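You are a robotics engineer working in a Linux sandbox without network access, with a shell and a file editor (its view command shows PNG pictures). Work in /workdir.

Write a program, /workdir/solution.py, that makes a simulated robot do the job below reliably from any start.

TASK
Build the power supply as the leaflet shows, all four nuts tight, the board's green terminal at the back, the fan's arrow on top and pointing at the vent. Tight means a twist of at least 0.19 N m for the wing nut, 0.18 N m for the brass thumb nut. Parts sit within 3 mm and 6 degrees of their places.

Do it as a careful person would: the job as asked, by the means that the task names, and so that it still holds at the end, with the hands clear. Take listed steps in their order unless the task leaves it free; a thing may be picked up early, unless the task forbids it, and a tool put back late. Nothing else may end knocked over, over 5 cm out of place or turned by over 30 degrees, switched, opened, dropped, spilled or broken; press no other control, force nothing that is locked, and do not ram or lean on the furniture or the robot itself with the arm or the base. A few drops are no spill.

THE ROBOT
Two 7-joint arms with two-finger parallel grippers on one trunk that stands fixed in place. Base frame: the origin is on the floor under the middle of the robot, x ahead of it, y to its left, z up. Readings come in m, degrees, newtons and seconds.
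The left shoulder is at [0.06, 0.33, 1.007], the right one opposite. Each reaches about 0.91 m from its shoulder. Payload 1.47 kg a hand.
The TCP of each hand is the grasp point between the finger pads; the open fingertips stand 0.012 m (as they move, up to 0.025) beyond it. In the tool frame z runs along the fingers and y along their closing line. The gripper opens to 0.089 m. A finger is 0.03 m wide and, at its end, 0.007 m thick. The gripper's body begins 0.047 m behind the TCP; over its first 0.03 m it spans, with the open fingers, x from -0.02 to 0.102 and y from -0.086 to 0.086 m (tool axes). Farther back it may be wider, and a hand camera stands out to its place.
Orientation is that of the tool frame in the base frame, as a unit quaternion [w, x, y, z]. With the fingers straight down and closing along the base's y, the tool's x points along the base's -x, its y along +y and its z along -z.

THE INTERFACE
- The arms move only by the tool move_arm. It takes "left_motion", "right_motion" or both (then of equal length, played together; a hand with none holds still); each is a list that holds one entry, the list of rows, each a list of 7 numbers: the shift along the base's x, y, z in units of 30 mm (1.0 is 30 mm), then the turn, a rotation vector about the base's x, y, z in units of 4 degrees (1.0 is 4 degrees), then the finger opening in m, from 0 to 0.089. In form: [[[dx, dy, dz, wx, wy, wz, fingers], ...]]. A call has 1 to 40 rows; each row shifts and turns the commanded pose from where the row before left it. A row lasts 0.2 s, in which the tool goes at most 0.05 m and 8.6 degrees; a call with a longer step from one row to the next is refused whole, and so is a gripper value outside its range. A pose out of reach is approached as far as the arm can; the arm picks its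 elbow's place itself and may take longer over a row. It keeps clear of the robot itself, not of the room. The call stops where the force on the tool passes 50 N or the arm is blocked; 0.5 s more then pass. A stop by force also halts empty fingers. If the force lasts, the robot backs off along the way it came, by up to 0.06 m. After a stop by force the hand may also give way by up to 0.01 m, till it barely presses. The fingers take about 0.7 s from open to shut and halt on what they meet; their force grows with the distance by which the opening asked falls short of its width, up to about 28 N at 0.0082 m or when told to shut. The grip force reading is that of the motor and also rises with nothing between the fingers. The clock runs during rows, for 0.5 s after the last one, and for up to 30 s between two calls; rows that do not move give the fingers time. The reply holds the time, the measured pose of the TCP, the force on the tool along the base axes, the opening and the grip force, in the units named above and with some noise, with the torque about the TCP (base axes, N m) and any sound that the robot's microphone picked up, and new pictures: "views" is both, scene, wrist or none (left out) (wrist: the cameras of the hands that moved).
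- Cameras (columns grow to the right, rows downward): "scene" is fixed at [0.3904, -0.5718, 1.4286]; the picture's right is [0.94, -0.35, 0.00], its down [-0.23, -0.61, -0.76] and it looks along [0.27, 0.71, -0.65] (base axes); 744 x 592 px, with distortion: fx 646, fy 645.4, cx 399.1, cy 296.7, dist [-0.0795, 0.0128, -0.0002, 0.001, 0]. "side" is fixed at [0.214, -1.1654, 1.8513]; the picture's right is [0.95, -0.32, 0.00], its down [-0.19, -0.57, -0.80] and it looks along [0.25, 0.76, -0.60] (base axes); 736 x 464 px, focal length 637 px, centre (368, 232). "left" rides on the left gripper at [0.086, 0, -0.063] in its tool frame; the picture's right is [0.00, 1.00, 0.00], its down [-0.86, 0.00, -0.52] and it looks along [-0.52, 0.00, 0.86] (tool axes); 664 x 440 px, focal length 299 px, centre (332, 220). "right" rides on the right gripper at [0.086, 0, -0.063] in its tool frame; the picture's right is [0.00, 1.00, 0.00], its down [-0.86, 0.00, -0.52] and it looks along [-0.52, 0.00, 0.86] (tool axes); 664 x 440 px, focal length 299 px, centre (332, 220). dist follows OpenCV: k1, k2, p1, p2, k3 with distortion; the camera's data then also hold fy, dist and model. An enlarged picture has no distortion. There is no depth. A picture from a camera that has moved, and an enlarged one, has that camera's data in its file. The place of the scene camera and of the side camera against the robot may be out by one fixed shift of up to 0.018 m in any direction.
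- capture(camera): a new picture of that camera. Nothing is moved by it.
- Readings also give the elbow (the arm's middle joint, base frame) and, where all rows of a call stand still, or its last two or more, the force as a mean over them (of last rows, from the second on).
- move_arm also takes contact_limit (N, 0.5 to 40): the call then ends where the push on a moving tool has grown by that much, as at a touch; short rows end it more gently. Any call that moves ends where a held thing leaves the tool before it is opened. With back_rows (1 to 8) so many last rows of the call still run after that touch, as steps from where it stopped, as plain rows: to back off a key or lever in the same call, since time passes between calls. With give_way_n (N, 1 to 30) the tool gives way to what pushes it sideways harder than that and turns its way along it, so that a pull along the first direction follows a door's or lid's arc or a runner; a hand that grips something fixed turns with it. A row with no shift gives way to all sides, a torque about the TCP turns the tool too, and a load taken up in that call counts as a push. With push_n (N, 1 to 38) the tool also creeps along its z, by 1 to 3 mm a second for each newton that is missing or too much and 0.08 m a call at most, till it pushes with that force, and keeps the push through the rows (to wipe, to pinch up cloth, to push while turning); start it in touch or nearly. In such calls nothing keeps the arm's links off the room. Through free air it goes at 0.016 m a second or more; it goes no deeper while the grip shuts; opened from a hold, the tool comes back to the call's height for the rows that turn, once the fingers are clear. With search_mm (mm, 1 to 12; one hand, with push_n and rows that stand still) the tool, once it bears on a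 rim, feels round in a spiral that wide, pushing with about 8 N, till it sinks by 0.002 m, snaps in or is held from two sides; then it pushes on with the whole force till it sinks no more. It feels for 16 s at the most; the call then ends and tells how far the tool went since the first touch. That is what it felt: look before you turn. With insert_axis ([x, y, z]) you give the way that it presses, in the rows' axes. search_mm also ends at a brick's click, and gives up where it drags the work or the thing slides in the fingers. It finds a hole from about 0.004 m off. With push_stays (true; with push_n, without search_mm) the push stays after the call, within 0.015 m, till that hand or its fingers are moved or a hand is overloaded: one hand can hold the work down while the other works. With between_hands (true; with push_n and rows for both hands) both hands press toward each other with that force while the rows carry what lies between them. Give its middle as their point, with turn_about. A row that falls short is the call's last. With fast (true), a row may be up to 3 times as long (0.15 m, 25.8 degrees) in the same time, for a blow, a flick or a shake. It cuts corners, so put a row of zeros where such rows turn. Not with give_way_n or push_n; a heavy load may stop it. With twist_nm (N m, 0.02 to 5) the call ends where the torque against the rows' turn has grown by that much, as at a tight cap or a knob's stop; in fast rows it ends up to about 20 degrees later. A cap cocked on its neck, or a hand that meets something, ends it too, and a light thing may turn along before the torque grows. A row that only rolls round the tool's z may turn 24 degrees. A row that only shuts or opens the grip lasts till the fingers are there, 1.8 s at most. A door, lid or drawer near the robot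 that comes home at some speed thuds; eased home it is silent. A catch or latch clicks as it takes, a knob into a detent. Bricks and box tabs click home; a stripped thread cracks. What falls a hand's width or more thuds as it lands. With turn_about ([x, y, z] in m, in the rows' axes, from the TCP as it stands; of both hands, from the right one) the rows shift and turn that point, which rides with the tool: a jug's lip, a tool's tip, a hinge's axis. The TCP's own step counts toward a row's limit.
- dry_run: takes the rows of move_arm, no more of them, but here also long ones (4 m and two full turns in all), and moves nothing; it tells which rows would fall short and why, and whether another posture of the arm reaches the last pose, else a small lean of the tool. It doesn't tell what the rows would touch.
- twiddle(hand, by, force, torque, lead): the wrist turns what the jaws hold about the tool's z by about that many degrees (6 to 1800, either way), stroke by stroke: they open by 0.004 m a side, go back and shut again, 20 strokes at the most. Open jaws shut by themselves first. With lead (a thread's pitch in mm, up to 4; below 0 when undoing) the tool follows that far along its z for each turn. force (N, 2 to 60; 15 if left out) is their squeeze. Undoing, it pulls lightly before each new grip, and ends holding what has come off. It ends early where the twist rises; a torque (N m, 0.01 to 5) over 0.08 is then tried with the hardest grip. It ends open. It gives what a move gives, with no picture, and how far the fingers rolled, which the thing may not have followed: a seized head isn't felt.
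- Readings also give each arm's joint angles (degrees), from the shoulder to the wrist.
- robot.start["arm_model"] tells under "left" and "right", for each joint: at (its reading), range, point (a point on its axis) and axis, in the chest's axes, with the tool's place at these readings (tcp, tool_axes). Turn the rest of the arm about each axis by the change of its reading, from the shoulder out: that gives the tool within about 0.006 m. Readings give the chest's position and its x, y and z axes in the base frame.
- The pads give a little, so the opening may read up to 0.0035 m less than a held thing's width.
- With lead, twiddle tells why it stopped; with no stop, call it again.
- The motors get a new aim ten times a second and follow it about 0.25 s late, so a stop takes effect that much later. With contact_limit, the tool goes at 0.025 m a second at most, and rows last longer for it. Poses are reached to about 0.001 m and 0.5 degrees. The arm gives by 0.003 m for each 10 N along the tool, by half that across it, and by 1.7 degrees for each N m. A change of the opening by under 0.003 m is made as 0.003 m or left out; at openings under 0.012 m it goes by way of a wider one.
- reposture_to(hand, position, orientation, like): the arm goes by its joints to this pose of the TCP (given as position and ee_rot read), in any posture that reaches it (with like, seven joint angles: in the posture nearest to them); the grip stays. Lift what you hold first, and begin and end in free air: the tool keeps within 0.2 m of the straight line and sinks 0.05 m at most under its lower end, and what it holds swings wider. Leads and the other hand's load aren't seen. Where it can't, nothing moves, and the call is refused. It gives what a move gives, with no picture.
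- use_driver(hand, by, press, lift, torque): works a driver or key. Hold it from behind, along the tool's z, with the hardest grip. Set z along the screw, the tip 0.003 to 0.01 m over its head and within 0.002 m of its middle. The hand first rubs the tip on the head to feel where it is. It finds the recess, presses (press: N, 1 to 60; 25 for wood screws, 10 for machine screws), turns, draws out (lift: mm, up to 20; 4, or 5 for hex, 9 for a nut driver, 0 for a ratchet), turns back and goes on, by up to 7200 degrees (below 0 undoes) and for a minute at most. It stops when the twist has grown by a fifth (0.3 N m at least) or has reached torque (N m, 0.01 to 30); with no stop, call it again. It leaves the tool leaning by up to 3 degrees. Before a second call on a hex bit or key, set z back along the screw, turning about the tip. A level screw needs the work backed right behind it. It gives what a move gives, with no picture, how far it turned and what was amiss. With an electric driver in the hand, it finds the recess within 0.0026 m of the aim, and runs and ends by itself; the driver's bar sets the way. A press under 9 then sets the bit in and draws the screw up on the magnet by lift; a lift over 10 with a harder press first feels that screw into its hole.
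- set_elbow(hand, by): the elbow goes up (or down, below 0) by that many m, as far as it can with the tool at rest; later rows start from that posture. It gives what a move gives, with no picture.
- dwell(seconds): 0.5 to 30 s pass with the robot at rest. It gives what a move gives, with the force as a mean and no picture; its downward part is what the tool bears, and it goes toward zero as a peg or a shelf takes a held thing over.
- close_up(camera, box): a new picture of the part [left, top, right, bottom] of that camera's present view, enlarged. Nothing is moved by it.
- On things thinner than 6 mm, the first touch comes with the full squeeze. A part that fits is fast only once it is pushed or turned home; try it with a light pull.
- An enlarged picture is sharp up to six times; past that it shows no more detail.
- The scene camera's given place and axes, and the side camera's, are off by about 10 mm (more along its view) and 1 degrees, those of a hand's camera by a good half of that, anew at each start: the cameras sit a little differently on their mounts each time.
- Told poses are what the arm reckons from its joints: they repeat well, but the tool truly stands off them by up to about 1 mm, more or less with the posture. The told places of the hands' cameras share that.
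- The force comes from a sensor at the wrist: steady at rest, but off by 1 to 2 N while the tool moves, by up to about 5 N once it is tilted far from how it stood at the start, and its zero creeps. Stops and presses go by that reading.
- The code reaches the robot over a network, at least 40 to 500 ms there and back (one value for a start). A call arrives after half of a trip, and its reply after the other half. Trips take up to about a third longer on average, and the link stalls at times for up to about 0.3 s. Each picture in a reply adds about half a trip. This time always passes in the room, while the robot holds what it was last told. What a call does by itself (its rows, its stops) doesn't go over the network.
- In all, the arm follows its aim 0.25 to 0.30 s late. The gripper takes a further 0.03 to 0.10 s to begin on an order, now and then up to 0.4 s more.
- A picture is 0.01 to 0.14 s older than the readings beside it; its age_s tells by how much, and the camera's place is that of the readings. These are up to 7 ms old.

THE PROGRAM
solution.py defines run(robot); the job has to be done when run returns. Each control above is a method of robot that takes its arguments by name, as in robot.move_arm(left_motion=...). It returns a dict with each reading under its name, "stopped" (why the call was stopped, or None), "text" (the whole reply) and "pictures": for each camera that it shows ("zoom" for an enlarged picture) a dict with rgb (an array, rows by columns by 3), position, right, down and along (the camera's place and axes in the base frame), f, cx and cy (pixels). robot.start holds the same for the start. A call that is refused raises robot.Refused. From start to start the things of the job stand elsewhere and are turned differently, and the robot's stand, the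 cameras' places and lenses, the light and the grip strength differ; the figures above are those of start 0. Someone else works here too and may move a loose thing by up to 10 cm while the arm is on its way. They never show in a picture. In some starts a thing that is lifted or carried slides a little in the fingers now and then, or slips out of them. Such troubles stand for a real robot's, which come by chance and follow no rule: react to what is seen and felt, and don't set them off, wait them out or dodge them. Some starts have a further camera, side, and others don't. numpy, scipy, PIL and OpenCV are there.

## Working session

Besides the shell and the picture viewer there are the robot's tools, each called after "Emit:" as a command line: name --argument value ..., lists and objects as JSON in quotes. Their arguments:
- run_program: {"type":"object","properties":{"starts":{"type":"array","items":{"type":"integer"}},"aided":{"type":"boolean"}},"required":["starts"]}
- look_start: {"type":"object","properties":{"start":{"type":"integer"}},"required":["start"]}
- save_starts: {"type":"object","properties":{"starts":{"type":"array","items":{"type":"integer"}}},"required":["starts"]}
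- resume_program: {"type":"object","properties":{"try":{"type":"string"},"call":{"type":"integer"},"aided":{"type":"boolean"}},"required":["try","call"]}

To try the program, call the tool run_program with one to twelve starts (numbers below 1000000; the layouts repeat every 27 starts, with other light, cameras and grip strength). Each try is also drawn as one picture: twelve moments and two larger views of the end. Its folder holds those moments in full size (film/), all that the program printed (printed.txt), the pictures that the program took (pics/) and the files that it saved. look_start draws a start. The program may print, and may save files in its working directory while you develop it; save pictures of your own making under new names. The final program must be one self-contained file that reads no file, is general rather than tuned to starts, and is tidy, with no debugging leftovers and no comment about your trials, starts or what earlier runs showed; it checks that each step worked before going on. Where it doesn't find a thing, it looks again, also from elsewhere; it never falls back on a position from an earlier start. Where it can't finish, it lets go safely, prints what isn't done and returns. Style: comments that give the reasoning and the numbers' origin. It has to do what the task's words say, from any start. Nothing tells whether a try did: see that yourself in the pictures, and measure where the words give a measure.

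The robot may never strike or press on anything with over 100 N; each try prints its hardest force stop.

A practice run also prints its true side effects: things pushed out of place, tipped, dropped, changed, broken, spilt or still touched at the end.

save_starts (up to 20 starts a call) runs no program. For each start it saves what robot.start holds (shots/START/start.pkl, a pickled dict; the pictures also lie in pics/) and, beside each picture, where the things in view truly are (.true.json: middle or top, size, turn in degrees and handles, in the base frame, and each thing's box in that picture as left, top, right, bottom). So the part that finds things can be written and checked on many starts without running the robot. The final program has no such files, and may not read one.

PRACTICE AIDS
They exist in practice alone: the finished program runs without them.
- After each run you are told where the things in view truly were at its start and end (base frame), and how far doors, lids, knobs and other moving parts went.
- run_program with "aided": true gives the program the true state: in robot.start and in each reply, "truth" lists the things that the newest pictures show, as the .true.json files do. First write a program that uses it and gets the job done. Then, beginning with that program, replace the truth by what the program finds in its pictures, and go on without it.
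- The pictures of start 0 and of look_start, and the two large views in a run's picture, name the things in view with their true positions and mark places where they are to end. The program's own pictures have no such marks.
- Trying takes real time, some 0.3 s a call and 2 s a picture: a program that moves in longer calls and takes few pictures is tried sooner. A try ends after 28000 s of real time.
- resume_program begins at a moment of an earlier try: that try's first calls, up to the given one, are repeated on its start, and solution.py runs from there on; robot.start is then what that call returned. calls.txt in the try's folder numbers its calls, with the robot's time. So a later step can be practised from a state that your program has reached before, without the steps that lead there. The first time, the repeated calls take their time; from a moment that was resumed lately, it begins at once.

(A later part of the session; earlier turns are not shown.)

```bash
cd /workdir; cat src/g_plan.py src/h_crew.py
```

```text
# ---------------------------------------------------------------------------
# Planning: which arm takes a part how, and where it must be set down in between.
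# ---------------------------------------------------------------------------

GAP = 5  # between each pad and the part while the fingers pass it
FIRST_TURN = 30  # by which a nut is started before the fingers leave it
SIGHT = np.array([-0.7, 0, 0.7])  # from the camera to the fingertips, in the tool frame


@functools.cache
def hand_points(width, opening):
    """Points round the space that the fingertips sweep as they shut, and points round the rest of the hand."""
    tip = fingertip(width)
    rim = [(x, 0) for x in np.linspace(-13.3, 13.3, 6)] + [(x, up) for x in (-15.8, 15.8) for up in range(3, 41, 6)]
    rib = [(0, 11)] + [(x, up) for x in (-7.8, 7.8) for up in range(11, 45, 6)]
    layers = np.linspace(width / 2, opening / 2 + 7, 2 + int(opening - width) // 10)
    tips = [(x, y, tip - up) for x, up in rim for y in layers] + [(x, opening / 2 + 14, tip - up) for x, up in rib]
    rest = Shape(HAND.solids + fingers(opening).solids[3::4], step=20).points
    return np.vstack([tips, np.multiply(tips, (1, -1, 1))]), rest[np.unique(rest // 14, True, axis=0)[1]]


def strain(arm, tools, looking=True):
    """How awkward each pose of the tool is; infinite if the arm cannot take it or its camera would see too little."""
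    costs = np.full(len(tools), np.inf)
    tilt, slant = np.degrees(np.arccos(np.clip(-tools[:, 2, 2], -1, 1))), np.degrees(abs(tools[:, 2, 1]))
    oblique = np.degrees(np.arccos(-tools[:, 2, :3] @ SIGHT)) * looking
    spare = arm.spare_reach(tools)
    index = np.flatnonzero((tilt < 72) & (slant < 27) & (oblique < 66) & (spare > 12))
    if len(index):
        spin = arm.lean_and_spin(tools[index])[1]
        # Poses that differ by a few millimetres only are equally sound, so one stands in for them.
        _, first, twin = np.unique(tools[index, :3, :3].round(2), True, True, axis=0)
        sound = arm.solve(tools[index[first]])[1][twin.ravel()] & (abs(spin) < 155)
        total = ((tilt / 45) ** 2 + (slant / 15) ** 2 + (oblique / 55) ** 2 + 10 / spare)[index] + (spin / 150) ** 2
        costs[index[sound]] = total[sound]
    return costs


def lift_needed(relief, tools, width, opening, margin=1):
    """By how much each pose has to be raised to keep the fingertips just clear, and the hand well clear."""
    tips, rest = hand_points(width, opening)
    return np.concatenate([np.maximum(relief.intrusion(tips, some, margin) + 0.2, relief.intrusion(rest, some, 10) + 4)
                           for some in np.array_split(tools, 1 + len(tools) // 500)])


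class Stop:
    """Poses, all equally good, at which a part is taken or left; the tool may stay higher than that by give."""

    def __init__(self, poses, relief, give=0.6, taking=False, final=False, cost=0.0, spin=0):
        self.poses, self.relief, self.give = poses, relief, give
        self.taking, self.final, self.cost, self.spin = taking, final, cost, spin

    def table(self, arm, grips, gap=GAP):
        """The cost of each pose with each grip, and by how much the tool has to stay higher."""
        tools = (self.poses[:, None] @ grips.tool).reshape(-1, 4, 4)
        costs, lifts = strain(arm, tools, self.taking or self.final), np.zeros(len(tools))
        if self.taking and norm(arm.aim[:2, 3] - self.poses[0, :2, 3]) < 90:
            # A hand that already hovers here has had a close look, so stay with it and its attitude.
            costs -= 1.5 * np.clip(1 - norm(turn_of(inv(arm.aim) @ tools), axis=1) / 40, 0, 1)
        widths = np.tile(np.ceil(grips.width), len(self.poses))
        for width in np.unique(widths[np.isfinite(costs)]):
            some, opening = np.flatnonzero(np.isfinite(costs) & (widths == width)), min(width + 2 * gap, OPEN)
            lifts[some] = lift_needed(self.relief, tools[some], width, opening)
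            costs[some] += np.where(lifts[some] > self.give, np.inf, 0.15 * np.maximum(lifts[some] + 1, 0))
            # A near miss is allowed, but room to spare is better.
            some = some[lifts[some] <= self.give]
            wide = lift_needed(self.relief, tools[some], width, opening, 4)
            costs[some] += np.clip(wide - np.maximum(lifts[some], 0), 0, 6) / 4
        return costs.reshape(len(self.poses), -1), lifts.reshape(len(self.poses), -1).clip(0)

    def best(self, arm, grips):
        """For each grip: its least cost here, and the part's pose that gives that cost."""
        costs, lifts = self.table(arm, grips)
        costs = np.max([np.roll(costs, i, axis=0) for i in range(1 + self.spin // 15)], axis=0)
        best, each = costs.argmin(0), np.arange(len(grips))
        poses = self.poses[best]
        poses[:, 2, 3] += lifts[best, each]
        return np.where(grips.firm | (not self.final), costs[best, each] + self.cost, np.inf), poses


def best_move(arms, grips, source, targets):
    """The cheapest way to take a part at the source and leave it at one of the targets."""
    best = SimpleNamespace(cost=np.inf)
    for arm in arms:
        costs, poses = source.best(arm, grips)
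        costs += grips.cost
        for target in sorted(targets, key=lambda stop: stop.cost):
            index = np.flatnonzero(costs + target.cost < best.cost)
            index = index[np.argsort(costs[index])[:1200]]
            if len(index):
                totals, ends = target.best(arm, grips[index])
                totals += costs[index]
                if totals.min() < best.cost:
                    i, end = index[totals.argmin()], ends[totals.argmin()]
                    best = SimpleNamespace(cost=totals.min(), arm=arm, grip=grips[[i]], tool=poses[i] @ grips.tool[i],
                                           target=target, end=end)
    return best


def free_spots(bench, relief, arms):
    """Up to three places on the mat with room round them, those within easy reach of both arms first."""
    spots = placed(bench.pose, box(range(-360, 361, 15), range(-170, 81, 15), (MAT_Z - FLOOR_Z,)))
    spots[:, 2] = MAT_Z
    columns, rows = relief.cells(spots).T
    room = cv2.distanceTransform(np.uint8(relief.maps[0] < MAT_Z + 2), cv2.DIST_L2, 3)[rows, columns]
    merit = np.minimum(room, 80) - 0.1 * np.max([norm(spots - arm.shoulder, axis=1) for arm in arms], axis=0)
    merit[room < 42] = -np.inf
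    for _ in range(3):
        if np.isfinite(merit.max()):
            yield (spot := spots[merit.argmax()])
            merit[norm(spots - spot, axis=1) < 150] = -np.inf


def resting_stops(arms, kind, spot, relief, rests, onward):
    """The stops for leaving a part at the spot in one of these rests, each with the cost of going on from there."""
    for attitude in kind.all_round(rests, 30):
        taken = Stop(kind.alike(standing(kind.shape, attitude, spot)), relief, taking=True)
        # Each further move is a further chance of a mishap.
        cost = best_move(arms, kind.grips, taken, onward).cost + 2
        leans = [np.eye(4)]
        if attitude[2, 2] > 0.99 and kind.lean:
            headings = (0, 180) if kind.fold else range(0, 360, 30)
            leans += [frame(turn=(0, 0, heading)) @ frame(turn=(0, kind.lean, 0)) @ frame(turn=(0, 0, -heading))
                      for heading in headings]
        for lean in leans * bool(np.isfinite(cost)):
            poses = kind.alike(standing(kind.shape, attitude @ lean, spot))
            yield Stop(poses, relief, 3, cost=cost + norm(turn_of(lean)) / 25)


def plan_assembly(bench, arms, part, seat):
    """The next move that brings the part toward its seat, with the cost of the whole way."""
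    kind, relief = part.kind, bench.relief(bench.bodies(without=part))
    source = Stop(kind.alike(part.pose), relief, taking=True)
    goal = Stop(kind.alike(seat), relief, kind.drop, final=True)
    if kind.thread:
        goal = Stop(seat @ frame(kind.thread * Z) @ ALL_TURNS, relief, 0, final=True, spin=FIRST_TURN)
    best = best_move(arms, kind.grips, source, [goal])
    if best.cost < 9 or all(np.isinf(source.best(arm, kind.grips)[0]).all() for arm in arms):
        return best
    # Stand it up on the mat and take it anew. One that is far from upright has to lie on its side first.
    for spot in free_spots(bench, relief, arms):
        stops = list(resting_stops(arms, kind, spot, relief, kind.rests[:1], [goal]))
        if not kind.reversible and (part.pose[2, 2] < -0.6 or kind.fold == 1 and abs(part.pose[2, 1]) > 0.7):
            stops = list(resting_stops(arms, kind, spot, relief, kind.rests[1:3], stops))
        best = min(best, best_move(arms, kind.grips, source, stops), key=lambda move: move.cost)
        if np.isfinite(best.cost):
            break
    return best


def plan_clearing(bench, arms, part):
    """A move that takes the part out of a tight place by any pinch at all, and leaves it as it lies on free mat."""
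    relief, attitude = bench.relief(bench.bodies(without=part)), frame(turn=turn_of(part.pose))
    closings = [inv(attitude) @ frame(turn=(0, 0, heading)) @ frame(turn=(slant, 0, 0))
                for heading in range(0, 360, 10) for slant in (-24, -12, 0, 12, 24)]
    grips = grips_of([loose_pinch(part.shape, closing, range(-15, 75, 10)) for closing in closings],
                     (-8, -4, -2, 0, 1, 2, 3, 4.5, 6.5, 9), (-15, -13, -11.5, -10, -7, 0, 7, 10, 12, 14))
    grips = np.concatenate([grips, part.kind.grips]).view(np.recarray)
    attitudes = [frame(turn=(0, 0, yaw)) @ attitude for yaw in range(0, 360, 30)]
    stops = [Stop(np.array([standing(part.shape, attitude, spot) for attitude in attitudes]), relief, 5, cost=rank)
             for rank, spot in enumerate(free_spots(bench, relief, arms))]
    # Failing a square pinch, the jaws come in askew and the part turns to suit them as they shut.
    for skews in ([(0, 0, 0)], [(12, 5, 0), (-12, 5, 0), (0, 5, 12), (0, 5, -12)], [(22, 0, 0), (-22, 0, 0)]):
        moves = []
        for skew in skews:
            askew = grips.copy()
            askew.tool = grips.tool @ turned_about((0, 0, 20), skew)
            moves.append(best_move(arms, askew, Stop(part.pose[None], relief, taking=True), stops))
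        if np.isfinite((best := min(moves, key=lambda move: move.cost)).cost):
            break
    return best


def plan(bench, arms, part, seat):
    """The next move for this part: toward its seat, else out of a tight place, else a neighbour out of its way."""
    move = plan_assembly(bench, arms, part, seat)
    move.part = part
    near = [other for other in bench.loose
            if not other.raised and norm(other.middle - part.middle) < other.shape.radius + part.shape.radius + 45]
    for other in sorted(near, key=lambda other: norm(other.middle - part.middle)):
        if move.cost > 22:
            clearing = plan_clearing(bench, arms, other)
            clearing.part, clearing.cost = other, clearing.cost + 12
            move = min(move, clearing, key=lambda move: move.cost)
    return move if np.isfinite(move.cost) else None


def plan_strokes(bench, arms, nut, seat):
    """The arm, the grip and the stretch of turn that suit best for screwing a nut down."""
    kind, best = nut.kind, SimpleNamespace(cost=np.inf)
    grips = kind.grips[kind.grips.firm]
    stop = Stop(frame(seat[:3, 3], azimuth(nut.pose[:, 0]) * Z) @ inv(ALL_TURNS), bench.relief(bench.bodies(nut)), 0)
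    for arm in arms:
        # The twist is read about the TCP, so that is best kept on the nut's axis.
        costs = stop.table(arm, grips, kind.sweep)[0] + grips.cost + norm(grips.tool[:, :2, 3], axis=1) / 8
        # Short strokes take long, but far out the hand can only lean toward the nut from the arm's side.
        for length, tedium in ((180, 0), (90, 2)) if kind.fold else ((240, 0), (180, 0.4), (120, 1.5), (75, 4)):
            # Wings can't be taken anew at just any angle, so tightening may have to go 30 degrees past the stroke.
            count = (length + 30 * bool(kind.fold)) // 15 + 1
            means = np.mean([np.roll(costs, -i, axis=0) for i in range(count)], axis=0) + tedium
            first, i = np.unravel_index(means.argmin(), means.shape)
            if means.min() < best.cost:
                best = SimpleNamespace(cost=means.min(), arm=arm, tool=stop.poses[first] @ grips.tool[i], length=length,
                                       angle=-15 * first % length, width=grips.width[i])
    return best if np.isfinite(best.cost) else None


# ---------------------------------------------------------------------------
# Getting about and looking.
# ---------------------------------------------------------------------------

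class Trouble(Exception):
    """A step did not work; another look and another try may mend it."""


class Crew:
    """Both arms at the bench. One works while the other waits at its side."""

    def __init__(self, robot):
        self.arms = [Arm(robot, 'right'), Arm(robot, 'left')]
        self.bench, self.working = None, None

    # Getting about

    @staticmethod
    def raised(arm, pose, level):
        """The pose at that level or higher, drawn in as far as the arm's reach demands."""
        pose = frame(Z * max(level - pose[2, 3], 0)) @ pose
        while arm.spare_reach(pose) < 6:
            pose = frame((arm.shoulder - pose[:3, 3]) * (0.005, 0.005, 0)) @ pose
        return pose

    def gate(self, arm, pose):
        """A high pose in front of the leaflet, from which the arm can swing freely."""
        behind = placed(inv(self.bench.pose), pose[:3, 3])[1]
        place = pose[:3, 3] - max(behind, 0) * self.bench.pose[:3, 1]
        return self.raised(arm, frame(place) @ aimed(arm.bearing(place) + arm.lean_and_spin(pose)[1], 15), 950)

    def cross(self, arm, goal, load=None):
        """Up, across and down in straight lines, no higher than needed."""
        relief = self.bench.relief(self.bench.bodies())
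        points = np.vstack([*hand_points(round(arm.width), round(arm.width))] + ([] if load is None else [load]))
        for level in range(760, 1100, 15):
            corners = [self.raised(arm, pose, level) for pose in (arm.aim, goal)]
            if relief.intrusion(points, np.array(arm.way(*corners, 12, 5)), 10).max() < -8:
                break
        way = [arm.aim]
        for corner in (*corners, goal):
            if not np.allclose(corner, way[-1]):
                # The motors lag, so a row's rest keeps them from cutting the corner.
                way += arm.way(way[-1], corner, 45 if load is None else 25) + [corner]
        if stopped := arm.play(way[1:]):
            raise Trouble(f'the {arm.side} arm was stopped: {stopped}')

    def travel(self, arm, goal):
        """Takes the empty hand to the goal. A long way is made by the joints, which keeps the elbow up."""
        if self.working not in (None, arm):
            self.park(self.working)
        self.working = arm
        if len(arm.way(arm.aim, goal)) > 4:
            self.cross(arm, self.gate(arm, arm.aim))
            arm.swing(self.gate(arm, goal))
        self.cross(arm, goal)
        if not arm.at(goal, 5):
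            arm.aim = arm.pose
            raise Trouble(f'the {arm.side} arm fell short')

    def park(self, arm):
        place = np.array([400, 470 * np.sign(arm.shoulder[1]), 1030])
        if self.bench:
            self.cross(arm, self.gate(arm, arm.aim))
        if not arm.swing(frame(place) @ aimed(arm.bearing(place), 20)):
            raise Trouble(f'the {arm.side} arm cannot get out of the way')
        self.working = None

    def hover(self, arm, tool, least, load=None):
        """The pose over the tool pose, by the least height or more, at which the hand and its load are clear."""
        points = np.vstack(hand_points(OPEN, OPEN) if load is None else [*hand_points(*[round(arm.width)] * 2), load])
        height = self.bench.relief(self.bench.bodies()).intrusion(points, tool, 10) + 10
        return self.raised(arm, tool, tool[2, 3] + max(height, least))

    def overlook(self, point, distance):
        """Brings a camera over the point, that of the working arm if it is near enough. Returns its arm."""
        for arm in sorted(self.arms, key=lambda arm: norm(point - arm.shoulder) - 100 * (arm is self.working)):
            square = azimuth(self.bench.pose[:3, 1]) - arm.bearing(point)
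            if (pose := arm.vantage(point, distance, square)) is not None:
                self.travel(arm, pose)
                return arm
        raise Trouble('neither camera can get there')

    # Looking

    def find_chassis(self):
        """Finds the chassis, and with its help measures how each camera sits on its hand."""
        right, left = self.arms
        self.park(left)
        for side in (0, 200, -200):
            right.swing(right.vantage(np.array([620, side, FLOOR_Z]), 420, -20))
            first, = right.look(None)
            trials = [slide(CHASSIS, [frame((x, y, FLOOR_Z), yaw * Z) for yaw in range(-126, -53, 4)], first, 85)[:1]
                      for x in (620, 740) for y in range(side - 240, side + 241, 120)]
            pose = max(sum(trials, []), key=lambda trial: trial[0])[1]
            chassis = Estimate(pose, (30, 30, 0.2), (0.02, 0.02, 10), CHASSIS)
            if self.calibrate(right, chassis, 60, [first]):
                break
        else:
            raise Trouble('the chassis is nowhere to be seen')
        self.bench = Bench(Estimate(chassis.pose, (0.4, 0.4, 0.1), (0.02, 0.02, 0.1), CHASSIS))
        self.park(right)
        if not any(self.calibrate(left, self.bench.chassis, spin, []) for spin in (-60, -20, 20)):
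            raise Trouble('the left camera cannot be calibrated')
        self.working = left

    @staticmethod
    def calibrate(arm, chassis, spin, earlier):
        pose = arm.vantage(chassis.pose[:3, 3], 230, spin)
        if pose is None or not arm.swing(pose):
            return False
        views = arm.look(None, (placed(pose, 10 * Z), 45))
        calibrate(views)
        fit([chassis], [(chassis, view) for view in earlier], (12, 6, 3))
        share = calibrate(earlier + views, chassis)
        log('cal', arm.side, share, agreement(chassis, views[:1])[0], pv(inv(CAMERA_MOUNT) @ arm.mount.pose), pv(chassis.pose))  #DEV
        return share > 0.5 and agreement(chassis, views[:1])[0] > 0.55

    def find_leaflet(self):
        """The leaflet stands close behind the mat, and the hands must not knock it over."""
        bench = self.bench
        for side in (0, 120, -120):
            view, = self.overlook(bench.point(side, 130), 420).look(None)
            poses = [frame((0, 180, TABLE_Z - FLOOR_Z), (0, 0, yaw)) for yaw in range(-24, 25, 2)]
            trials = [Estimate(pose, (20, 20, 2), (0.5, 0.5, 4), LEAFLET)
                      for _, pose in slide(LEAFLET, bench.pose @ poses, view, 170)[:3]]
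            for trial in trials:
                fit([trial], [(trial, view)], (12, 6, 3, 2))
                trial.share = agreement(trial, [view])[0]
            bench.leaflet = [max(trials + bench.leaflet, key=lambda trial: trial.share)]
            log('leaflet', bench.leaflet[0].share, pv(inv(bench.pose) @ bench.leaflet[0].pose))  #DEV
            snap(view, bench.leaflet, 'leaflet')  #DEV
            if bench.leaflet[0].share > 0.4:
                return

    def examine(self, arm, point, kinds, span, guesses=()):
        """Takes an enlarged picture of the point and notes the part that lies there, if any."""
        radius = max(kind.shape.radius for kind in kinds) + span
        view, = arm.look((point, radius), screens=self.bench.screens())
        if part := self.bench.recognise(view, point, kinds, span, guesses):
            part.views = [view]
            self.bench.add(part)
        for b in self.bench.last_trials[:1]: log('examine', bool(part), b.kind.name, b.share, b.evidence, placed(inv(self.bench.chassis.pose), b.middle), 'tilt', angle_between(Z, b.pose[:3, 2]), b.raised, vs_truth(b.kind, b.middle) if part else ''); snap(view, [b], f'{bool(part)} {b.kind.name} {b.share:.2f}')  #DEV
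        return part

    def scan(self, point, distance, faintest):
        """Looks down on the bench round the point and examines whatever stands out from the ground."""
        bench, arm = self.bench, self.overlook(point, distance)
        view, = arm.look(None)
        snap(view, [], 'scan')  #DEV
        for kinds, span, misses in ((LARGE, 35, 2), (SMALL, 12, 3)):
            tried = []
            while misses:
                grid, odd = bench.oddities(view, large=kinds is LARGE)
                odd[~view.inside(view.project(grid)[0], 1.2 * span * view.f / distance + 10)] = 0
                odd[norm(grid - point, axis=-1) > 0.7 * distance] = 0
                for spot in tried:
                    odd[norm(grid - spot, axis=-1) < 1.5 * span] = 0
                if odd.max() < faintest:
                    break
                tried.append(grid.reshape(-1, 3)[odd.argmax()])
                misses -= not self.examine(arm, tried[-1], kinds, span)

    def survey(self, enough=lambda: False, distance=340, outward=0, faintest=0.22):
        """Scans the whole bench, out along one row and back along the other, or until enough is found."""
        stations = [(110, 40), (330, 40), (310, -120), (100, -120)]
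        stations += [(-x, y) for x, y in reversed(stations)]
        # Begin on the side of the arm that is at work.
        side = 1 if self.working is self.arms[0] else -1
        for x, y in stations:
            if not enough():
                self.scan(self.bench.point(side * (x + np.sign(x) * outward), y, -10), distance, faintest)

    def search(self, kind, near):
        """Whether a loose part of this kind is known or can be found, looking first where one was last seen."""
        def enough():
            return any(part.kind is kind for part in self.bench.loose)

        if not enough() and near is not None:
            self.scan(near, 280, 0.1)
        self.survey(enough, 300, 0, 0.1)
        if not enough():
            # It may have been taken for something else, so start afresh, from other places.
            self.bench.loose.clear()
            self.survey(distance=290, outward=70, faintest=0.1)
        return enough()

    def read_fan(self, fan):
        """Looks at the fan from one side after another till it is clear where its arrow is."""
        for offset in ring(120, 0, corners=5):
            if read_arrow(fan):
                break
            arm = self.overlook(fan.middle - offset, 270)
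            fan.views += arm.look((fan.middle, 60), screens=self.bench.screens())
            snap(fan.views[-1], [fan], 'round')  #DEV
        read_arrow(fan)
        log('arrow', fan.votes, pv(fan.pose))  #DEV
```

```bash
cd /workdir; cat src/i_fitter.py src/j_screw.py
```

```text
# ---------------------------------------------------------------------------
# Handling the parts.
# ---------------------------------------------------------------------------

def way_out(tool):
    """The most upward direction in which the fingers slide off what lies between them."""
    way = Z - tool[2, 1] * tool[:3, 1]
    return way / norm(way)


class Fitter(Crew):
    """Takes the parts to their seats."""

    def __init__(self, robot):
        super().__init__(robot)
        self.last_seen = {}

    def confirm(self, arm, part):
        """Looks at a loose part from where the hand is, and returns it as it lies now."""
        self.bench.loose.remove(part)
        self.last_seen[part.kind] = part.middle
        guess = Part(part.kind, part.pose, part.spread[:3], part.spread[3:], part.raised, part.foot)
        seen = self.examine(arm, part.middle, [part.kind], 15, [guess])
        if not seen:
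            raise Trouble(f'the {part.kind.name} is not where it was')
        if seen.kind is FAN:
            seen.views += part.views * bool(norm(seen.middle - part.middle) < 4)
            self.read_fan(seen)
        return seen

    def approach(self, part, spot):
        """Brings a hand over whatever is to be moved next for this part, and returns that move."""
        if part.kind is FAN:
            self.read_fan(part)
        looked = None
        for look in range(8):
            if not (move := plan(self.bench, self.arms, part, self.bench.seat(spot))):
                break
            arm, hover = move.arm, self.hover(move.arm, move.tool, 40)
            log('plan', move.part.kind.name, arm.side, move.cost, 'final', move.target.final, 'give', move.target.give, 'grip', move.grip.width, move.grip.cost, 'tilt', tilt_of(move.tool), tilt_of(move.end @ move.grip.tool[0]), 'spare', arm.spare_reach(move.tool))  #DEV
            # The arm's errors change with its posture, so the last look should be from near the grip.
            near = len(arm.way(arm.aim, hover, 25, 25)) == 1 or look > 3
            self.travel(arm, hover)
            if near and looked == (arm, move.part):
                return move
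            seen = self.confirm(arm, move.part)
            part, looked = seen if move.part is part else part, (arm, seen)
        self.bench.loose.remove(part)
        raise Trouble(f'there is no way to take the {part.kind.name}')

    @staticmethod
    def lower(arm, goal, way, careful):
        """Comes down along the way to the goal, the last stretch slowly. Returns by how much a touch kept it short."""
        near = frame(way * careful) @ goal
        # The force reading wavers by 2 N while the arm moves.
        if not arm.glide(near, step=5, rest=1, contact_limit=5):
            arm.settle(near)
            arm.shift(-way * careful, step=1.5, rest=1, contact_limit=4)
        log('lower', arm.pose[:3, 3] - goal[:3, 3], arm.read('ft_force'), str(arm.reading['stopped'])[:18])  #DEV
        return (arm.pose - goal)[:3, 3] @ way

    def withdraw(self, arm, opening):
        """Lets go and draws the hand up, to where it can open fully and look."""
        arm.grip(opening)
        arm.shift(way_out(arm.aim) * 20, step=7)
        arm.glide(self.hover(arm, arm.aim, 20), rest=1)
        arm.grip(OPEN)

    def take(self, move):
        arm, part, width = move.arm, move.part, move.grip.width[0]
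        opening, way = min(width + 2 * GAP, OPEN), way_out(move.tool)
        arm.glide(frame(way * (arm.aim - move.tool)[2, 3] / way[2]) @ move.tool, opening, rest=3)
        short = self.lower(arm, move.tool, way, 6)
        if short < 2.5:
            arm.grip(0)
        log('take', part.kind.name, 'width', width, arm.width, 'force', arm.read('ft_force'))  #DEV
        snap(arm.look((placed(arm.pose, 20 * Z), 50))[0], [part], 'take') if abs(width - arm.width) > 2 else None  #DEV
        # The pads give by up to 3.5 mm; in a loose pinch the part may swivel till a thin place is held.
        least = width - 5 if move.grip.firm[0] else 2
        if short >= 2.5 or not least < arm.width < width + 4:
            self.withdraw(arm, opening)
            raise Trouble(f'the fingers missed the {part.kind.name}')
        self.bench.loose.remove(part)
        # The shutting jaws have centred the part between them; the rest of the arm's error stays in the grip.
        move.grip.tool[0] = move.grip.tool[0] @ frame((inv(move.tool) @ arm.pose)[:3, 3] * (1, 0, 1))
        arm.shift(way * 15, step=4)

    def check_hold(self, move):
        """Raises Trouble if the part has left the fingers."""
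        arm = move.arm
        if arm.width < 2:
            self.last_seen[move.part.kind] = np.r_[arm.pose[:2, 3], MAT_Z]
            arm.grip(OPEN)
            raise Trouble(f'the {move.part.kind.name} slipped out of the fingers')

    def carry(self, move, pose):
        """Brings the held part over this pose, low enough for a good look."""
        load = placed(inv(move.grip.tool[0]), move.part.shape.points)
        try:
            self.cross(move.arm, self.hover(move.arm, pose @ move.grip.tool[0], 12, load), load)
        finally:
            self.check_hold(move)

    def sight(self, move):
        """Measures how the part is held and where the chassis is. Returns the tool pose for setting the part down."""
        arm, kind = move.arm, move.part.kind
        expected = inv(move.grip.tool[0])
        close, = arm.look((placed(arm.pose @ expected, kind.shape.middle), kind.shape.radius + 25))
        held = grip_seen(close, kind, expected)
        if held is not None:
            move.grip.tool[0] = inv(held)
            log('held', vs_truth(kind, placed(close.tool @ held, kind.shape.middle)))  #DEV
        elif move.target.final:
            return None
        if move.target.final:
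            close.screens += [*self.bench.screens(), (kind.shape, close.tool @ held)]
            motion = self.bench.follow_chassis(arm.look(None, screens=close.screens[1:]) + [close])
            if motion is None:
                return None
            move.end = motion @ move.end
        stop = Stop(move.end[None], self.bench.relief(self.bench.bodies()), move.target.give + 4)
        costs, poses = stop.best(arm, move.grip)
        return poses[0] @ move.grip.tool[0] if np.isfinite(costs[0]) else None

    @staticmethod
    def start_nut(arm, axis):
        """Gives a nut that rests on its stud a first turn. Returns whether it then withstands a light pull."""
        start = frame(-0.7 * Z) @ arm.pose
        arm.play([turned_about(axis, -angle * Z) @ start for angle in np.linspace(0, FIRST_TURN, 7)])
        pressed, rest = arm.read('ft_force')[2], arm.aim
        # Drawing the hand up by 1 mm ends the press; a further millimetre pulls with 3 N if the thread holds.
        arm.shift(1.2 * Z, rest=2)
        free = arm.read('ft_force')[2]
        arm.shift(1.3 * Z, rest=2)
        log('start nut', pressed, free, arm.read('ft_force')[2])  #DEV
        holds = arm.read('ft_force')[2] < free - 1
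        arm.glide(frame(0.7 * Z) @ rest)
        return True  #DEV
        return holds

    def put(self, move, spot):
        """Sets the held part down at the move's target. Returns whether that worked; if not, it is still held."""
        arm, kind = move.arm, move.part.kind
        # After a miss, feel a little way round the place that the pictures show.
        for nudge in ((0, 0, 0), (0, 0, 0), *ring(1, 0, corners=3)):
            self.carry(move, move.end)
            tool = self.sight(move)
            self.check_hold(move)
            if tool is None:
                return False
            tool = frame(nudge) @ tool
            above = frame(Z * (arm.aim - tool)[2, 3]) @ tool
            arm.glide(above, step=10)
            if not move.target.final:
                self.lower(arm, tool, Z, 6)
                return True
            height = (tool @ inv(move.grip.tool[0]) @ frame(kind.shape.middle)
                      - self.bench.seat(spot) @ frame(kind.shape.middle))[2, 3]
            height += self.lower(arm, tool, Z, kind.entry - height + 3)
            self.check_hold(move)
            if height < kind.thread + kind.drop + 1:
                if not kind.thread or self.start_nut(arm, move.end[:3, 3]):
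                    return True
            arm.glide(above, step=5)
        return False

    def transfer(self, move, spot):
        """Makes one move. Returns the part, and whether it was left at the move's target rather than taken back."""
        arm, part = move.arm, move.part
        self.take(move)
        done = self.put(move, spot)
        if not done:
            self.carry(move, move.tool @ inv(move.grip.tool[0]))
            self.lower(arm, move.tool, Z, 15)
        part = Part(part.kind, arm.pose @ inv(move.grip.tool[0]), raised=0 if done else part.raised)
        self.bench.loose.append(part)
        self.withdraw(arm, min(arm.width + 2 * GAP, OPEN))
        return part, done

    def seated(self, arm, part, spot):
        """Looks at a part's seat, also from elsewhere if need be. Returns the part as it sits there, or None."""
        bench, kind = self.bench, part.kind
        for offset in (None, *ring(70, 0, corners=3)):
            if offset is not None:
                arm = self.overlook(part.middle + offset, 220)
                bench.follow_chassis(arm.look(None, screens=bench.screens()))
            seat = bench.seat(spot)
            middle = placed(seat, kind.shape.middle)
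            view, = arm.look((middle, kind.shape.radius + 15), screens=bench.screens(without=part))
            poses = [seat, frame((part.middle - middle) * Z) @ seat]
            if kind.thread:
                poses = [frame(height * Z) @ seat @ turn for height in (0, kind.thread / 2, kind.thread)
                         for turn in ALL_TURNS[:12 if kind.fold else 1]]
            trials = [Part(kind, pose, (0.4, 0.4, 2), (0.7, 0.7, 10)) for pose in poses]
            for trial in trials:
                fit([trial], [(trial, view)], (2, 1, 0.5))
                trial.share = agreement(trial, [view])[0]
            best = max(trials, key=lambda trial: trial.share)
            *aside, best.height = best.middle - middle
            log('seated', kind.name, best.share, best.middle - middle, 'yaw', azimuth(best.pose[:, 0]), vs_truth(kind, middle))  #DEV
            snap(view, [best], f'seated {best.share:.2f}')  #DEV
            if best.share > 0.45 and norm(aside) < 2.5 and abs(best.height) < kind.thread + 2.5:
                return best
        return None

    def fit_part(self, kind, spot):
        """Gets one part of this kind onto its seat and returns it."""
        bench = self.bench
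        for _ in range(12):
            try:
                if not self.search(kind, self.last_seen.get(kind)):
                    break
                part = min((part for part in bench.loose if part.kind is kind),
                           key=lambda part: norm(part.middle - self.last_seen.get(kind, bench.point(*spot))))
                move = self.approach(part, spot)
                part, done = self.transfer(move, spot)
                if not (done and move.target.final):
                    self.confirm(move.arm, part)
                    continue
                self.last_seen[kind] = part.middle
                seen = self.seated(move.arm, part, spot)
                bench.loose.remove(part)
                if seen:
                    bench.fitted.append(seen)
                    return seen
            except Trouble as trouble:
                print(f'Trying again: {trouble}.')
                log('TROUBLE', trouble)  #DEV
        raise Trouble(f'no {kind.name} could be brought to its place')


# ---------------------------------------------------------------------------
# Screwing the nuts down.
# ---------------------------------------------------------------------------

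# The task asks for 0.18 and 0.19 N m, and a reading is good to 0.02. A full grip slips on a thumb nut at about 0.3.
ENOUGH_TWIST, FULL_TWIST = 0.22, 0.28


class Spanner:
    """A hand that turns one nut in strokes. Angles count clockwise from the start of a stroke."""

    def __init__(self, strokes, kind, axis):
        self.arm, self.tool, self.length = strokes.arm, strokes.tool, strokes.length
        self.kind, self.axis, self.opening = kind, axis, strokes.width + 2 * kind.sweep
        self.angle = strokes.angle if kind.fold else 0

    def pose(self, angle):
        """The thread's pitch is 1 mm."""
        return frame(Z * (self.length - angle) / 360) @ turned_about(self.axis, -angle * Z) @ self.tool

    def arc(self, angle):
        """Rows up to this angle. One that only rolls the tool may turn 24 degrees, any other 8.6."""
        step = 23 if self.tool[2, 2] < -0.9999 else 8.4
        angles = np.linspace(self.angle, angle, 2 + int(abs(angle - self.angle) / step))
        self.angle = angle
        return [self.pose(angle) for angle in angles[1:]]

    def turn(self, by, **limits):
        goal = self.angle + by
        stopped = self.arm.play(self.arc(goal), **limits)
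        if stopped:
            self.angle = goal - by / 2 - turn_of(self.arm.pose @ inv(self.pose(goal - by / 2)))[2]
        return stopped

    def take_anew(self):
        """Opens, goes back to where the nut looks the same and shuts again."""
        arm = self.arm
        rows = [arm.aim, *self.arc(max(self.angle - self.length, 0))]
        # The robot's own aim sinks a little each time that the fingers let go.
        arm.aim = frame(0.5 * Z * (arm.pose - arm.aim)[2, 3]) @ arm.aim
        rows[0] = arm.aim
        if arm.play(rows + rows[-1:] * 2, [self.opening] * (len(rows) + 1) + [0]) or arm.width < 10:
            raise Trouble(f'the fingers lost the {self.kind.name}')

    def run_down(self, amount):
        """Turns the free-running nut quickly, by this much or till it resists."""
        # With a leaning tool, the force's error of 2 N shows as a twist that grows along the stroke.
        limit = 0.15 + 0.012 * angle_between(self.tool[:3, 2], -Z)
        while amount > 0:
            if self.angle >= self.length:
                self.take_anew()
            by = min(self.length - self.angle, amount)
            amount -= by
            if self.turn(by, twist_nm=limit):
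                log('RESISTS', amount)  #DEV
                return

    def tighten(self):
        """Turns on in small steps, for a turn at most, till the nut is tight. Returns the greatest twist."""
        arm = self.arm
        if not self.kind.fold:
            self.take_anew()
        arm.grip(arm.width + 6)
        zero = np.mean([arm.twist] + [arm.call('dwell', seconds=0.5) or arm.twist for _ in range(2)])
        arm.grip(0)
        turned, felt, greatest = 0, None, 0
        out = []  #DEV
        # The jaws slip round a nut's facets, or a wing nut's hub, for up to 30 degrees before they bite.
        while greatest < FULL_TWIST and turned < (360 if felt is None else felt + 40):
            if self.angle >= self.length + 30 * bool(self.kind.fold and felt):
                self.take_anew()
            step = 5 if felt is None else 1.5
            self.turn(step)
            turned += step
            twist = arm.twist - zero
            if twist > max(greatest, ENOUGH_TWIST):
                arm.call('dwell', seconds=0.5)
                twist = (twist + arm.twist - zero) / 2
            if twist > 0.09 and felt is None:
                felt = turned
            greatest = max(greatest, twist)
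            out.append(f'{turned:.0f}:{twist:.2f}')  #DEV
        log('tighten', self.kind.name, 'grip', arm.read('gripper_force'), arm.width, 'zero', zero, *out)  #DEV
        before = arm.read('torque')[2]; arm.grip(arm.width + 6); log('released', before - arm.read('torque')[2])  #DEV
        overtighten(self)  #DEV
        return greatest


class Builder(Fitter):
    """Does the whole job."""

    def look_at_nut(self, arm, nut, spot):
        """Brings the nut's pose and height up to date. Returns whether it is on its stud."""
        self.bench.follow_chassis(arm.look(None, screens=self.bench.screens()))
        if seen := self.seated(arm, nut, spot):
            nut.pose, nut.height = seen.pose, seen.height
        return bool(seen)

    def spanner_for(self, nut, spot, arms):
        """Brings a hand over the nut, ready to turn it."""
        seat = self.bench.seat(spot)
        if not (strokes := plan_strokes(self.bench, arms, nut, seat)):
            raise Trouble(f'no hand can turn the {nut.kind.name}')
        spanner = Spanner(strokes, nut.kind, seat[:3, 3])
        log('strokes', strokes.arm.side, strokes.length, strokes.cost, 'tilt', tilt_of(strokes.tool), 'angle', spanner.angle)  #DEV
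        self.travel(spanner.arm, self.hover(spanner.arm, spanner.pose(spanner.length / 2), 30))
        return spanner

    def screw(self, nut, spot):
        """Screws a started nut down. Returns whether it is tight on its seat; None if it has left its stud."""
        for attempt in range(4):
            try:
                arm = self.spanner_for(nut, spot, self.arms).arm
                if not self.look_at_nut(arm, nut, spot):
                    return None
                spanner = self.spanner_for(nut, spot, [arm])
                tool = spanner.pose(spanner.angle)
                arm.glide(frame(Z * (arm.aim - tool)[2, 3]) @ tool, spanner.opening, rest=3)
                try:
                    if self.lower(arm, tool, Z, 6) > 2.5:
                        raise Trouble(f'the fingers landed on the {nut.kind.name}')
                    arm.grip(0)
                    # The thread's length is known, and pictures tell what is left of it to about a millimetre.
                    left = nut.height - 1 if attempt else nut.kind.thread - (FIRST_TURN + 30) / 360
                    spanner.run_down(360 * left)
                    twist = spanner.tighten()
                finally:
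                    self.withdraw(arm, spanner.opening)
                if not self.look_at_nut(arm, nut, spot):
                    return None
                if twist > ENOUGH_TWIST and nut.height < 2.5:
                    return True
            except Trouble as trouble:
                print(f'Trying again: {trouble}.')
                log('TROUBLE', trouble)  #DEV
        return False

    def do_step(self, kind, spot):
        for _ in range(3):
            part = self.fit_part(kind, spot)
            checkpoint(self, kind.name)  #DEV
            if not kind.thread or (tight := self.screw(part, spot)):
                return
            if tight is not None:
                break
            self.bench.fitted.remove(part)
        raise Trouble(f'a {kind.name} could not be tightened')
```

```bash
cd /workdir; cat dev/debug.py dev/stage1.py dev/build.py dev/l.py dev/m.py dev/sub.py dev/tplan.py
```

```text
import os,time,traceback,pickle,io,sys
np.set_printoptions(precision=2,suppress=True,linewidth=200)
_D=SimpleNamespace(log=None,n=0,calls=0,t=0,trace=None,t0=time.time(),truth=[],ck=0,last=None)
_NAMES={'spacer':'nylon spacer','thumb nut':'brass thumb nut','wing nut':'wing nut','rubber pad':'rubber pad','steel disc':'steel clamp disc','transformer':'ring transformer','board':'rectifier board','fan':'fan'}
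def _fmt(x):
    if isinstance(x,(float,np.floating)): return f'{x:.2f}'
    if isinstance(x,(list,tuple)): return '('+' '.join(map(_fmt,x))+')'
    return str(x)
def log(*a):
    if _D.log is None: _D.log=open('log.txt','w')
    print(f'[{_D.t:.0f}s c{_D.calls} p{_D.n}]',*map(_fmt,a),file=_D.log,flush=True)
def pv(T): return np.r_[T[:3,3],turn_of(T)]
def tilt_of(T): return round(angle_between(-Z,T[:3,0])-90)
def vs_truth(kind,middle):
    c=[(np.array(t['centre'])*1000-middle,t) for t in _D.truth if _NAMES[kind.name] in t['name'] and 'centre' in t]
    if not c: return ''
    d,t=min(c,key=lambda x:norm(x[0])); return f"TRUE{d.round(1)} t{t.get('tilt')} y{t.get('yaw')}"
class Counted:
    def __init__(s,robot): s.robot=robot; s.start=robot.start; s.Refused=robot.Refused
    def __getattr__(s,name):
        def call(**a):
            _D.calls+=1
            r=getattr(s.robot,name)(**a)
            if r.get('truth') is not None and name in('capture','close_up'):
                t=r['truth']; _D.truth=t['things'] if isinstance(t,dict) else t
            return r
        return call
def trace(arm,control,arguments):
    if _D.trace is None: _D.trace=open('trace.txt','w')
    _D.t=arm.reading['time_s']; rows=arguments.get(arm.side+'_motion',[[]])[0]
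    print(f'c{_D.calls} {_D.t:.1f}',arm.side[0],control[:4],len(rows),arm.pose[:3,3].round(1),'err',(arm.pose-arm.aim)[:3,3].round(1) if control=='move_arm' else '',f'w{arm.width:.1f} g{arm.read("gripper_force")}','F',arm.read('ft_force'),'T',arm.read('torque').round(3),arm.read('joint angles').round().astype(int),(arm.reading['stopped'] or '')[:90],file=_D.trace,flush=True)
    for l in arm.reading['text'].split('\n'):
        if 'sound' in l or 'heard' in l: log('SOUND',l[:150])
def snap(view,bodies,label):
    os.makedirs('dbg',exist_ok=True); im=view.rgb[...,::-1].copy()
    for b in bodies:
        if m:=view.match(b,0.6):
            for p,n,c in zip(m.pixels,m.normals,m.clarity*np.exp(-(m.offsets/m.reach)**2)):
                t=n[::-1]*(1,-1)*1.5
                cv2.line(im,tuple(int(x) for x in (p+t)*16),tuple(int(x) for x in (p-t)*16),(0,0,255) if c<.3 else (255,0,255) if c<.6 else (255,255,0),1,cv2.LINE_AA,4)
    cv2.putText(im,f'{_D.n} {label}',(6,28),0,0.9,(0,0,255),2); cv2.imwrite(f'dbg/{_D.n:03d}.jpg',im)
    pickle.dump(dict(jpg=cv2.imencode('.png',view.rgb)[1],f=view.f,c=view.centre+.5,tool=view.tool,slack=view.slack.pose,mount=view.mount.pose,width=getattr(view,'width',89),truth=_D.truth,bodies=[(getattr(getattr(b,'kind',None),'name',None),b.pose) for b in bodies]),open(f'dbg/{_D.n:03d}.pkl','wb'))
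    _D.n+=1
def _named():
    g=globals(); d={k:v for k,v in g.items() if isinstance(v,(Kind,Shape)) or isinstance(v,type) and v.__module__==Kind.__module__}
    d.update({k+'.shape':v.shape for k,v in list(d.items()) if isinstance(v,Kind)}); return d
def checkpoint(f,tag):
    ids={id(v):k for k,v in _named().items()}
    class P(pickle.Pickler):
        def persistent_id(s,o): return 'ROBOT' if isinstance(o,Counted) else ids.get(id(o))
    os.makedirs('ck',exist_ok=True)
    for p in f.bench.loose+f.bench.fitted:
        if p.kind is not FAN: p.views=[]
        for v in p.views: v.levels={}
    f.bench.last_trials=[]
    P(open(f'ck/{_D.calls}.pkl','wb')).dump(f); log('CHECKPOINT',_D.calls,tag)
def restore(path,robot):
    d=_named(); d['ROBOT']=robot
    class U(pickle.Unpickler):
        def persistent_load(s,k): return d[k]
    f=U(open(path,'rb')).load(); _D.calls=int(os.path.basename(path)[:-4]); return f
START=int(os.getcwd().split('start')[-1].split('_')[0]) if 'start' in os.getcwd() else -1
OVER=()
def overtighten(s):
    if START in OVER and s.kind is WING_NUT:
        s.arm.grip(0); out=[]
        for _ in range(14): s.turn(2); out.append(f'{s.arm.twist:.2f}/{s.arm.width:.0f}')
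        log('OVER',*out)
def usage():
    import resource; log('cpu',time.process_time(),'real',time.time()-_D.t0,'MB',resource.getrusage(0).ru_maxrss//1024)
def run(robot):
    f=Fitter(Counted(robot))
    try:
        f.find_chassis(); f.find_leaflet(); f.survey()
        log('SURVEY',sorted(p.kind.name[:3]+f'{p.share:.2f}' for p in f.bench.loose)); checkpoint(f,'survey')
        for kind,seats in STEPS:
            for s in seats:
                f.fit_part(kind,f.bench.chassis.pose@frame(s)); checkpoint(f,kind.name)
    except Exception: log(traceback.format_exc())
    log('cpu',time.process_time(),'real',time.time()-_D.t0)
import glob,sys,re
def source(dev=True):
    s=''.join(open(f).read() for f in sorted(glob.glob('/workdir/src/[a-y]_*.py')))
    if dev: return s
    return '\n'.join(l for l in s.split('\n') if '#DEV' not in l)
if __name__=='__main__':
    mode=sys.argv[1]
    s=source(mode!='final')
    if mode!='final':
        for extra in sys.argv[1:]: s+='\n\n'+open(f'/workdir/dev/{extra}.py').read()
    open('/workdir/solution.py','w').write(s); compile(s,'solution.py','exec'); print(len(s.split('\n')),'lines')
import sys,glob,re
run=sorted(glob.glob(f'/workdir/runs/*{sys.argv[1]}'))[-1]
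L=open(run+'/log.txt').read().split('\n')
a,b=(map(int,sys.argv[2].split('-')) if len(sys.argv)>2 else (0,1e9)); pat=sys.argv[3] if len(sys.argv)>3 else '.'
t=0
for l in L:
    m=re.match(r'\[(\d+)s',l); t=int(m.group(1)) if m else t
    if a<=t<=b and re.search(pat,l):
        l=re.sub(r' +',' ',l).replace('[ ','[').replace(' ]',']')
        l=re.sub(r'(?<=[\[ ])(-?\d+\.\d)\d(?=[^\[]*\])',r'\1',l)
        print(l[:170])
import sys,cv2,numpy as np,glob
run=sorted(glob.glob(f'/workdir/runs/*{sys.argv[1]}'))[-1]; ids=[]
for a in sys.argv[3:]:
    ids+=list(range(int(a.split('-')[0]),int(a.split('-')[-1])+1))
cols=int(sys.argv[2]); w=min(664,1600//cols); h=w*440//664
ims=[cv2.resize(cv2.imread(f'{run}/dbg/{i:03d}.jpg'),(w,h),interpolation=cv2.INTER_AREA) for i in ids]
ims+=[ims[0]*0]*(-len(ims)%cols)
cv2.imwrite('/tmp/m.png',np.vstack([np.hstack(ims[k:k+cols]) for k in range(0,len(ims),cols)]))
def sub(f,a,b):
    f='/workdir/src/'+[x for x in __import__('os').listdir('/workdir/src') if x.startswith(f+'_')][0] if len(f)==1 else f
    s=open(f).read(); assert s.count(a)>=1,(f,a); open(f,'w').write(s.replace(a,b))
def between(f,a,b,new):
    f='/workdir/src/'+[x for x in __import__('os').listdir('/workdir/src') if x.startswith(f+'_')][0]
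    s=open(f).read(); i=s.index(a); j=s.index(b,i+1) if b else len(s); open(f,'w').write(s[:i]+new+s[j:])
import sys; sys.path.insert(0,'/workdir/dev')
from lib import *
import truth
from tfind import NAMES
HARD=pickle.load(open('/workdir/dev/hard.pkl','rb'))
def world(i,seed=0):
    rng=np.random.default_rng(i+100*seed)
    class R: start=pickle.load(open(f'/workdir/shots/{i}/start.pkl','rb'))
    arms=[Arm(R,'right'),Arm(R,'left')]; c,yaw,_,_=truth.chassis(i); C=frame((*(c*1000),760),(0,0,np.degrees(yaw)))
    B=Bench(Estimate(C,0,0,CHASSIS)); g=B.relief([])
    for t in truth.things(i):
        k=NAMES[t['name']]; p=np.array(t['centre'])*1000; tl=t['tilt']%180; y=t['yaw']+180*rng.integers(2)
        if k is WING_NUT: A=frame(turn=(0,0,y+90))@frame(turn=(0,tl,0))@frame(turn=(0,0,16.3*rng.choice([-1,1])))
        elif 0<tl<30:
            r=ring(40,0); h=g.height(p+r); ax=np.cross((h-h.mean())@r,Z); A=frame(turn=ax/norm(ax)*tl)@frame(turn=(0,0,t['yaw']))
        else: A=frame(turn=(0,0,t['yaw'] if k is FAN and not tl else y))@frame(turn=(0,tl,0))
        P=Part(k,frame(p)@A@frame(-k.shape.middle),raised=k.pedestal); P.pose=frame((0,0,-g.gap(P)))@P.pose
        if k is BOARD: P.pose=C@frame((214.7,14.2,3.5))
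        for j,n,H in HARD:
            if j==i and n==k.name and norm(placed(C@H,k.shape.middle)-p)<10: P.pose=C@H
        B.add(P)
    return arms,B
def tilt(T): return round(90-angle_between(-Z,T[:3,0]))
def settle(k,P):
    best=None
    for tl,roll in k.rests+(((180,0),) if k.reversible else ()):
        for T in k.turns:
            up=(frame(turn=(0,tl,0))@frame(turn=(0,0,roll))@T)[2,:3]; u=P[:3,:3]@up; a=angle_between(u,Z)
            if best is None or a<best[0]: best=(a,np.cross(u,Z))
    return standing(k.shape,frame(turn=best[1]/(norm(best[1])+1e-9)*best[0])@frame(turn=turn_of(P)),np.r_[placed(P,k.shape.middle)[:2],MAT_Z])
if __name__=='__main__':
  for i in map(int,sys.argv[1:]):
    arms,B=world(i); out=f'{i}:'; t0=time.process_time()
    for k,seats in STEPS:
        for s in seats:
            seat=B.chassis.pose@frame(s); part=min((p for p in B.loose if p.kind is k),key=lambda p:norm(p.middle-seat[:3,3])); o=''
            for n in range(5):
                m=plan(B,arms,part,seat)
                if m is None: o+='FAIL'; break
                c,ps=m.target.best(m.arm,m.grip)
                o+=('' if m.part is part else m.part.kind.name[:2].upper())+('*' if m.target.give==5 else '')+f"{m.arm.side[0]}{m.cost:.0f}({-tilt(m.tool)},{-tilt(ps[0]@m.grip.tool[0])})"
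                if m.target.final: break
                m.part.pose=settle(m.part.kind,ps[0])
            if m is None or n>(k is WING_NUT) or m.cost>6: out+=f' {k.name[:3]} {o}'
            B.loose.remove(part); part.pose=seat; B.fitted.append(part)
    print(out,f'[{time.process_time()-t0:.0f}s]',flush=True)
```

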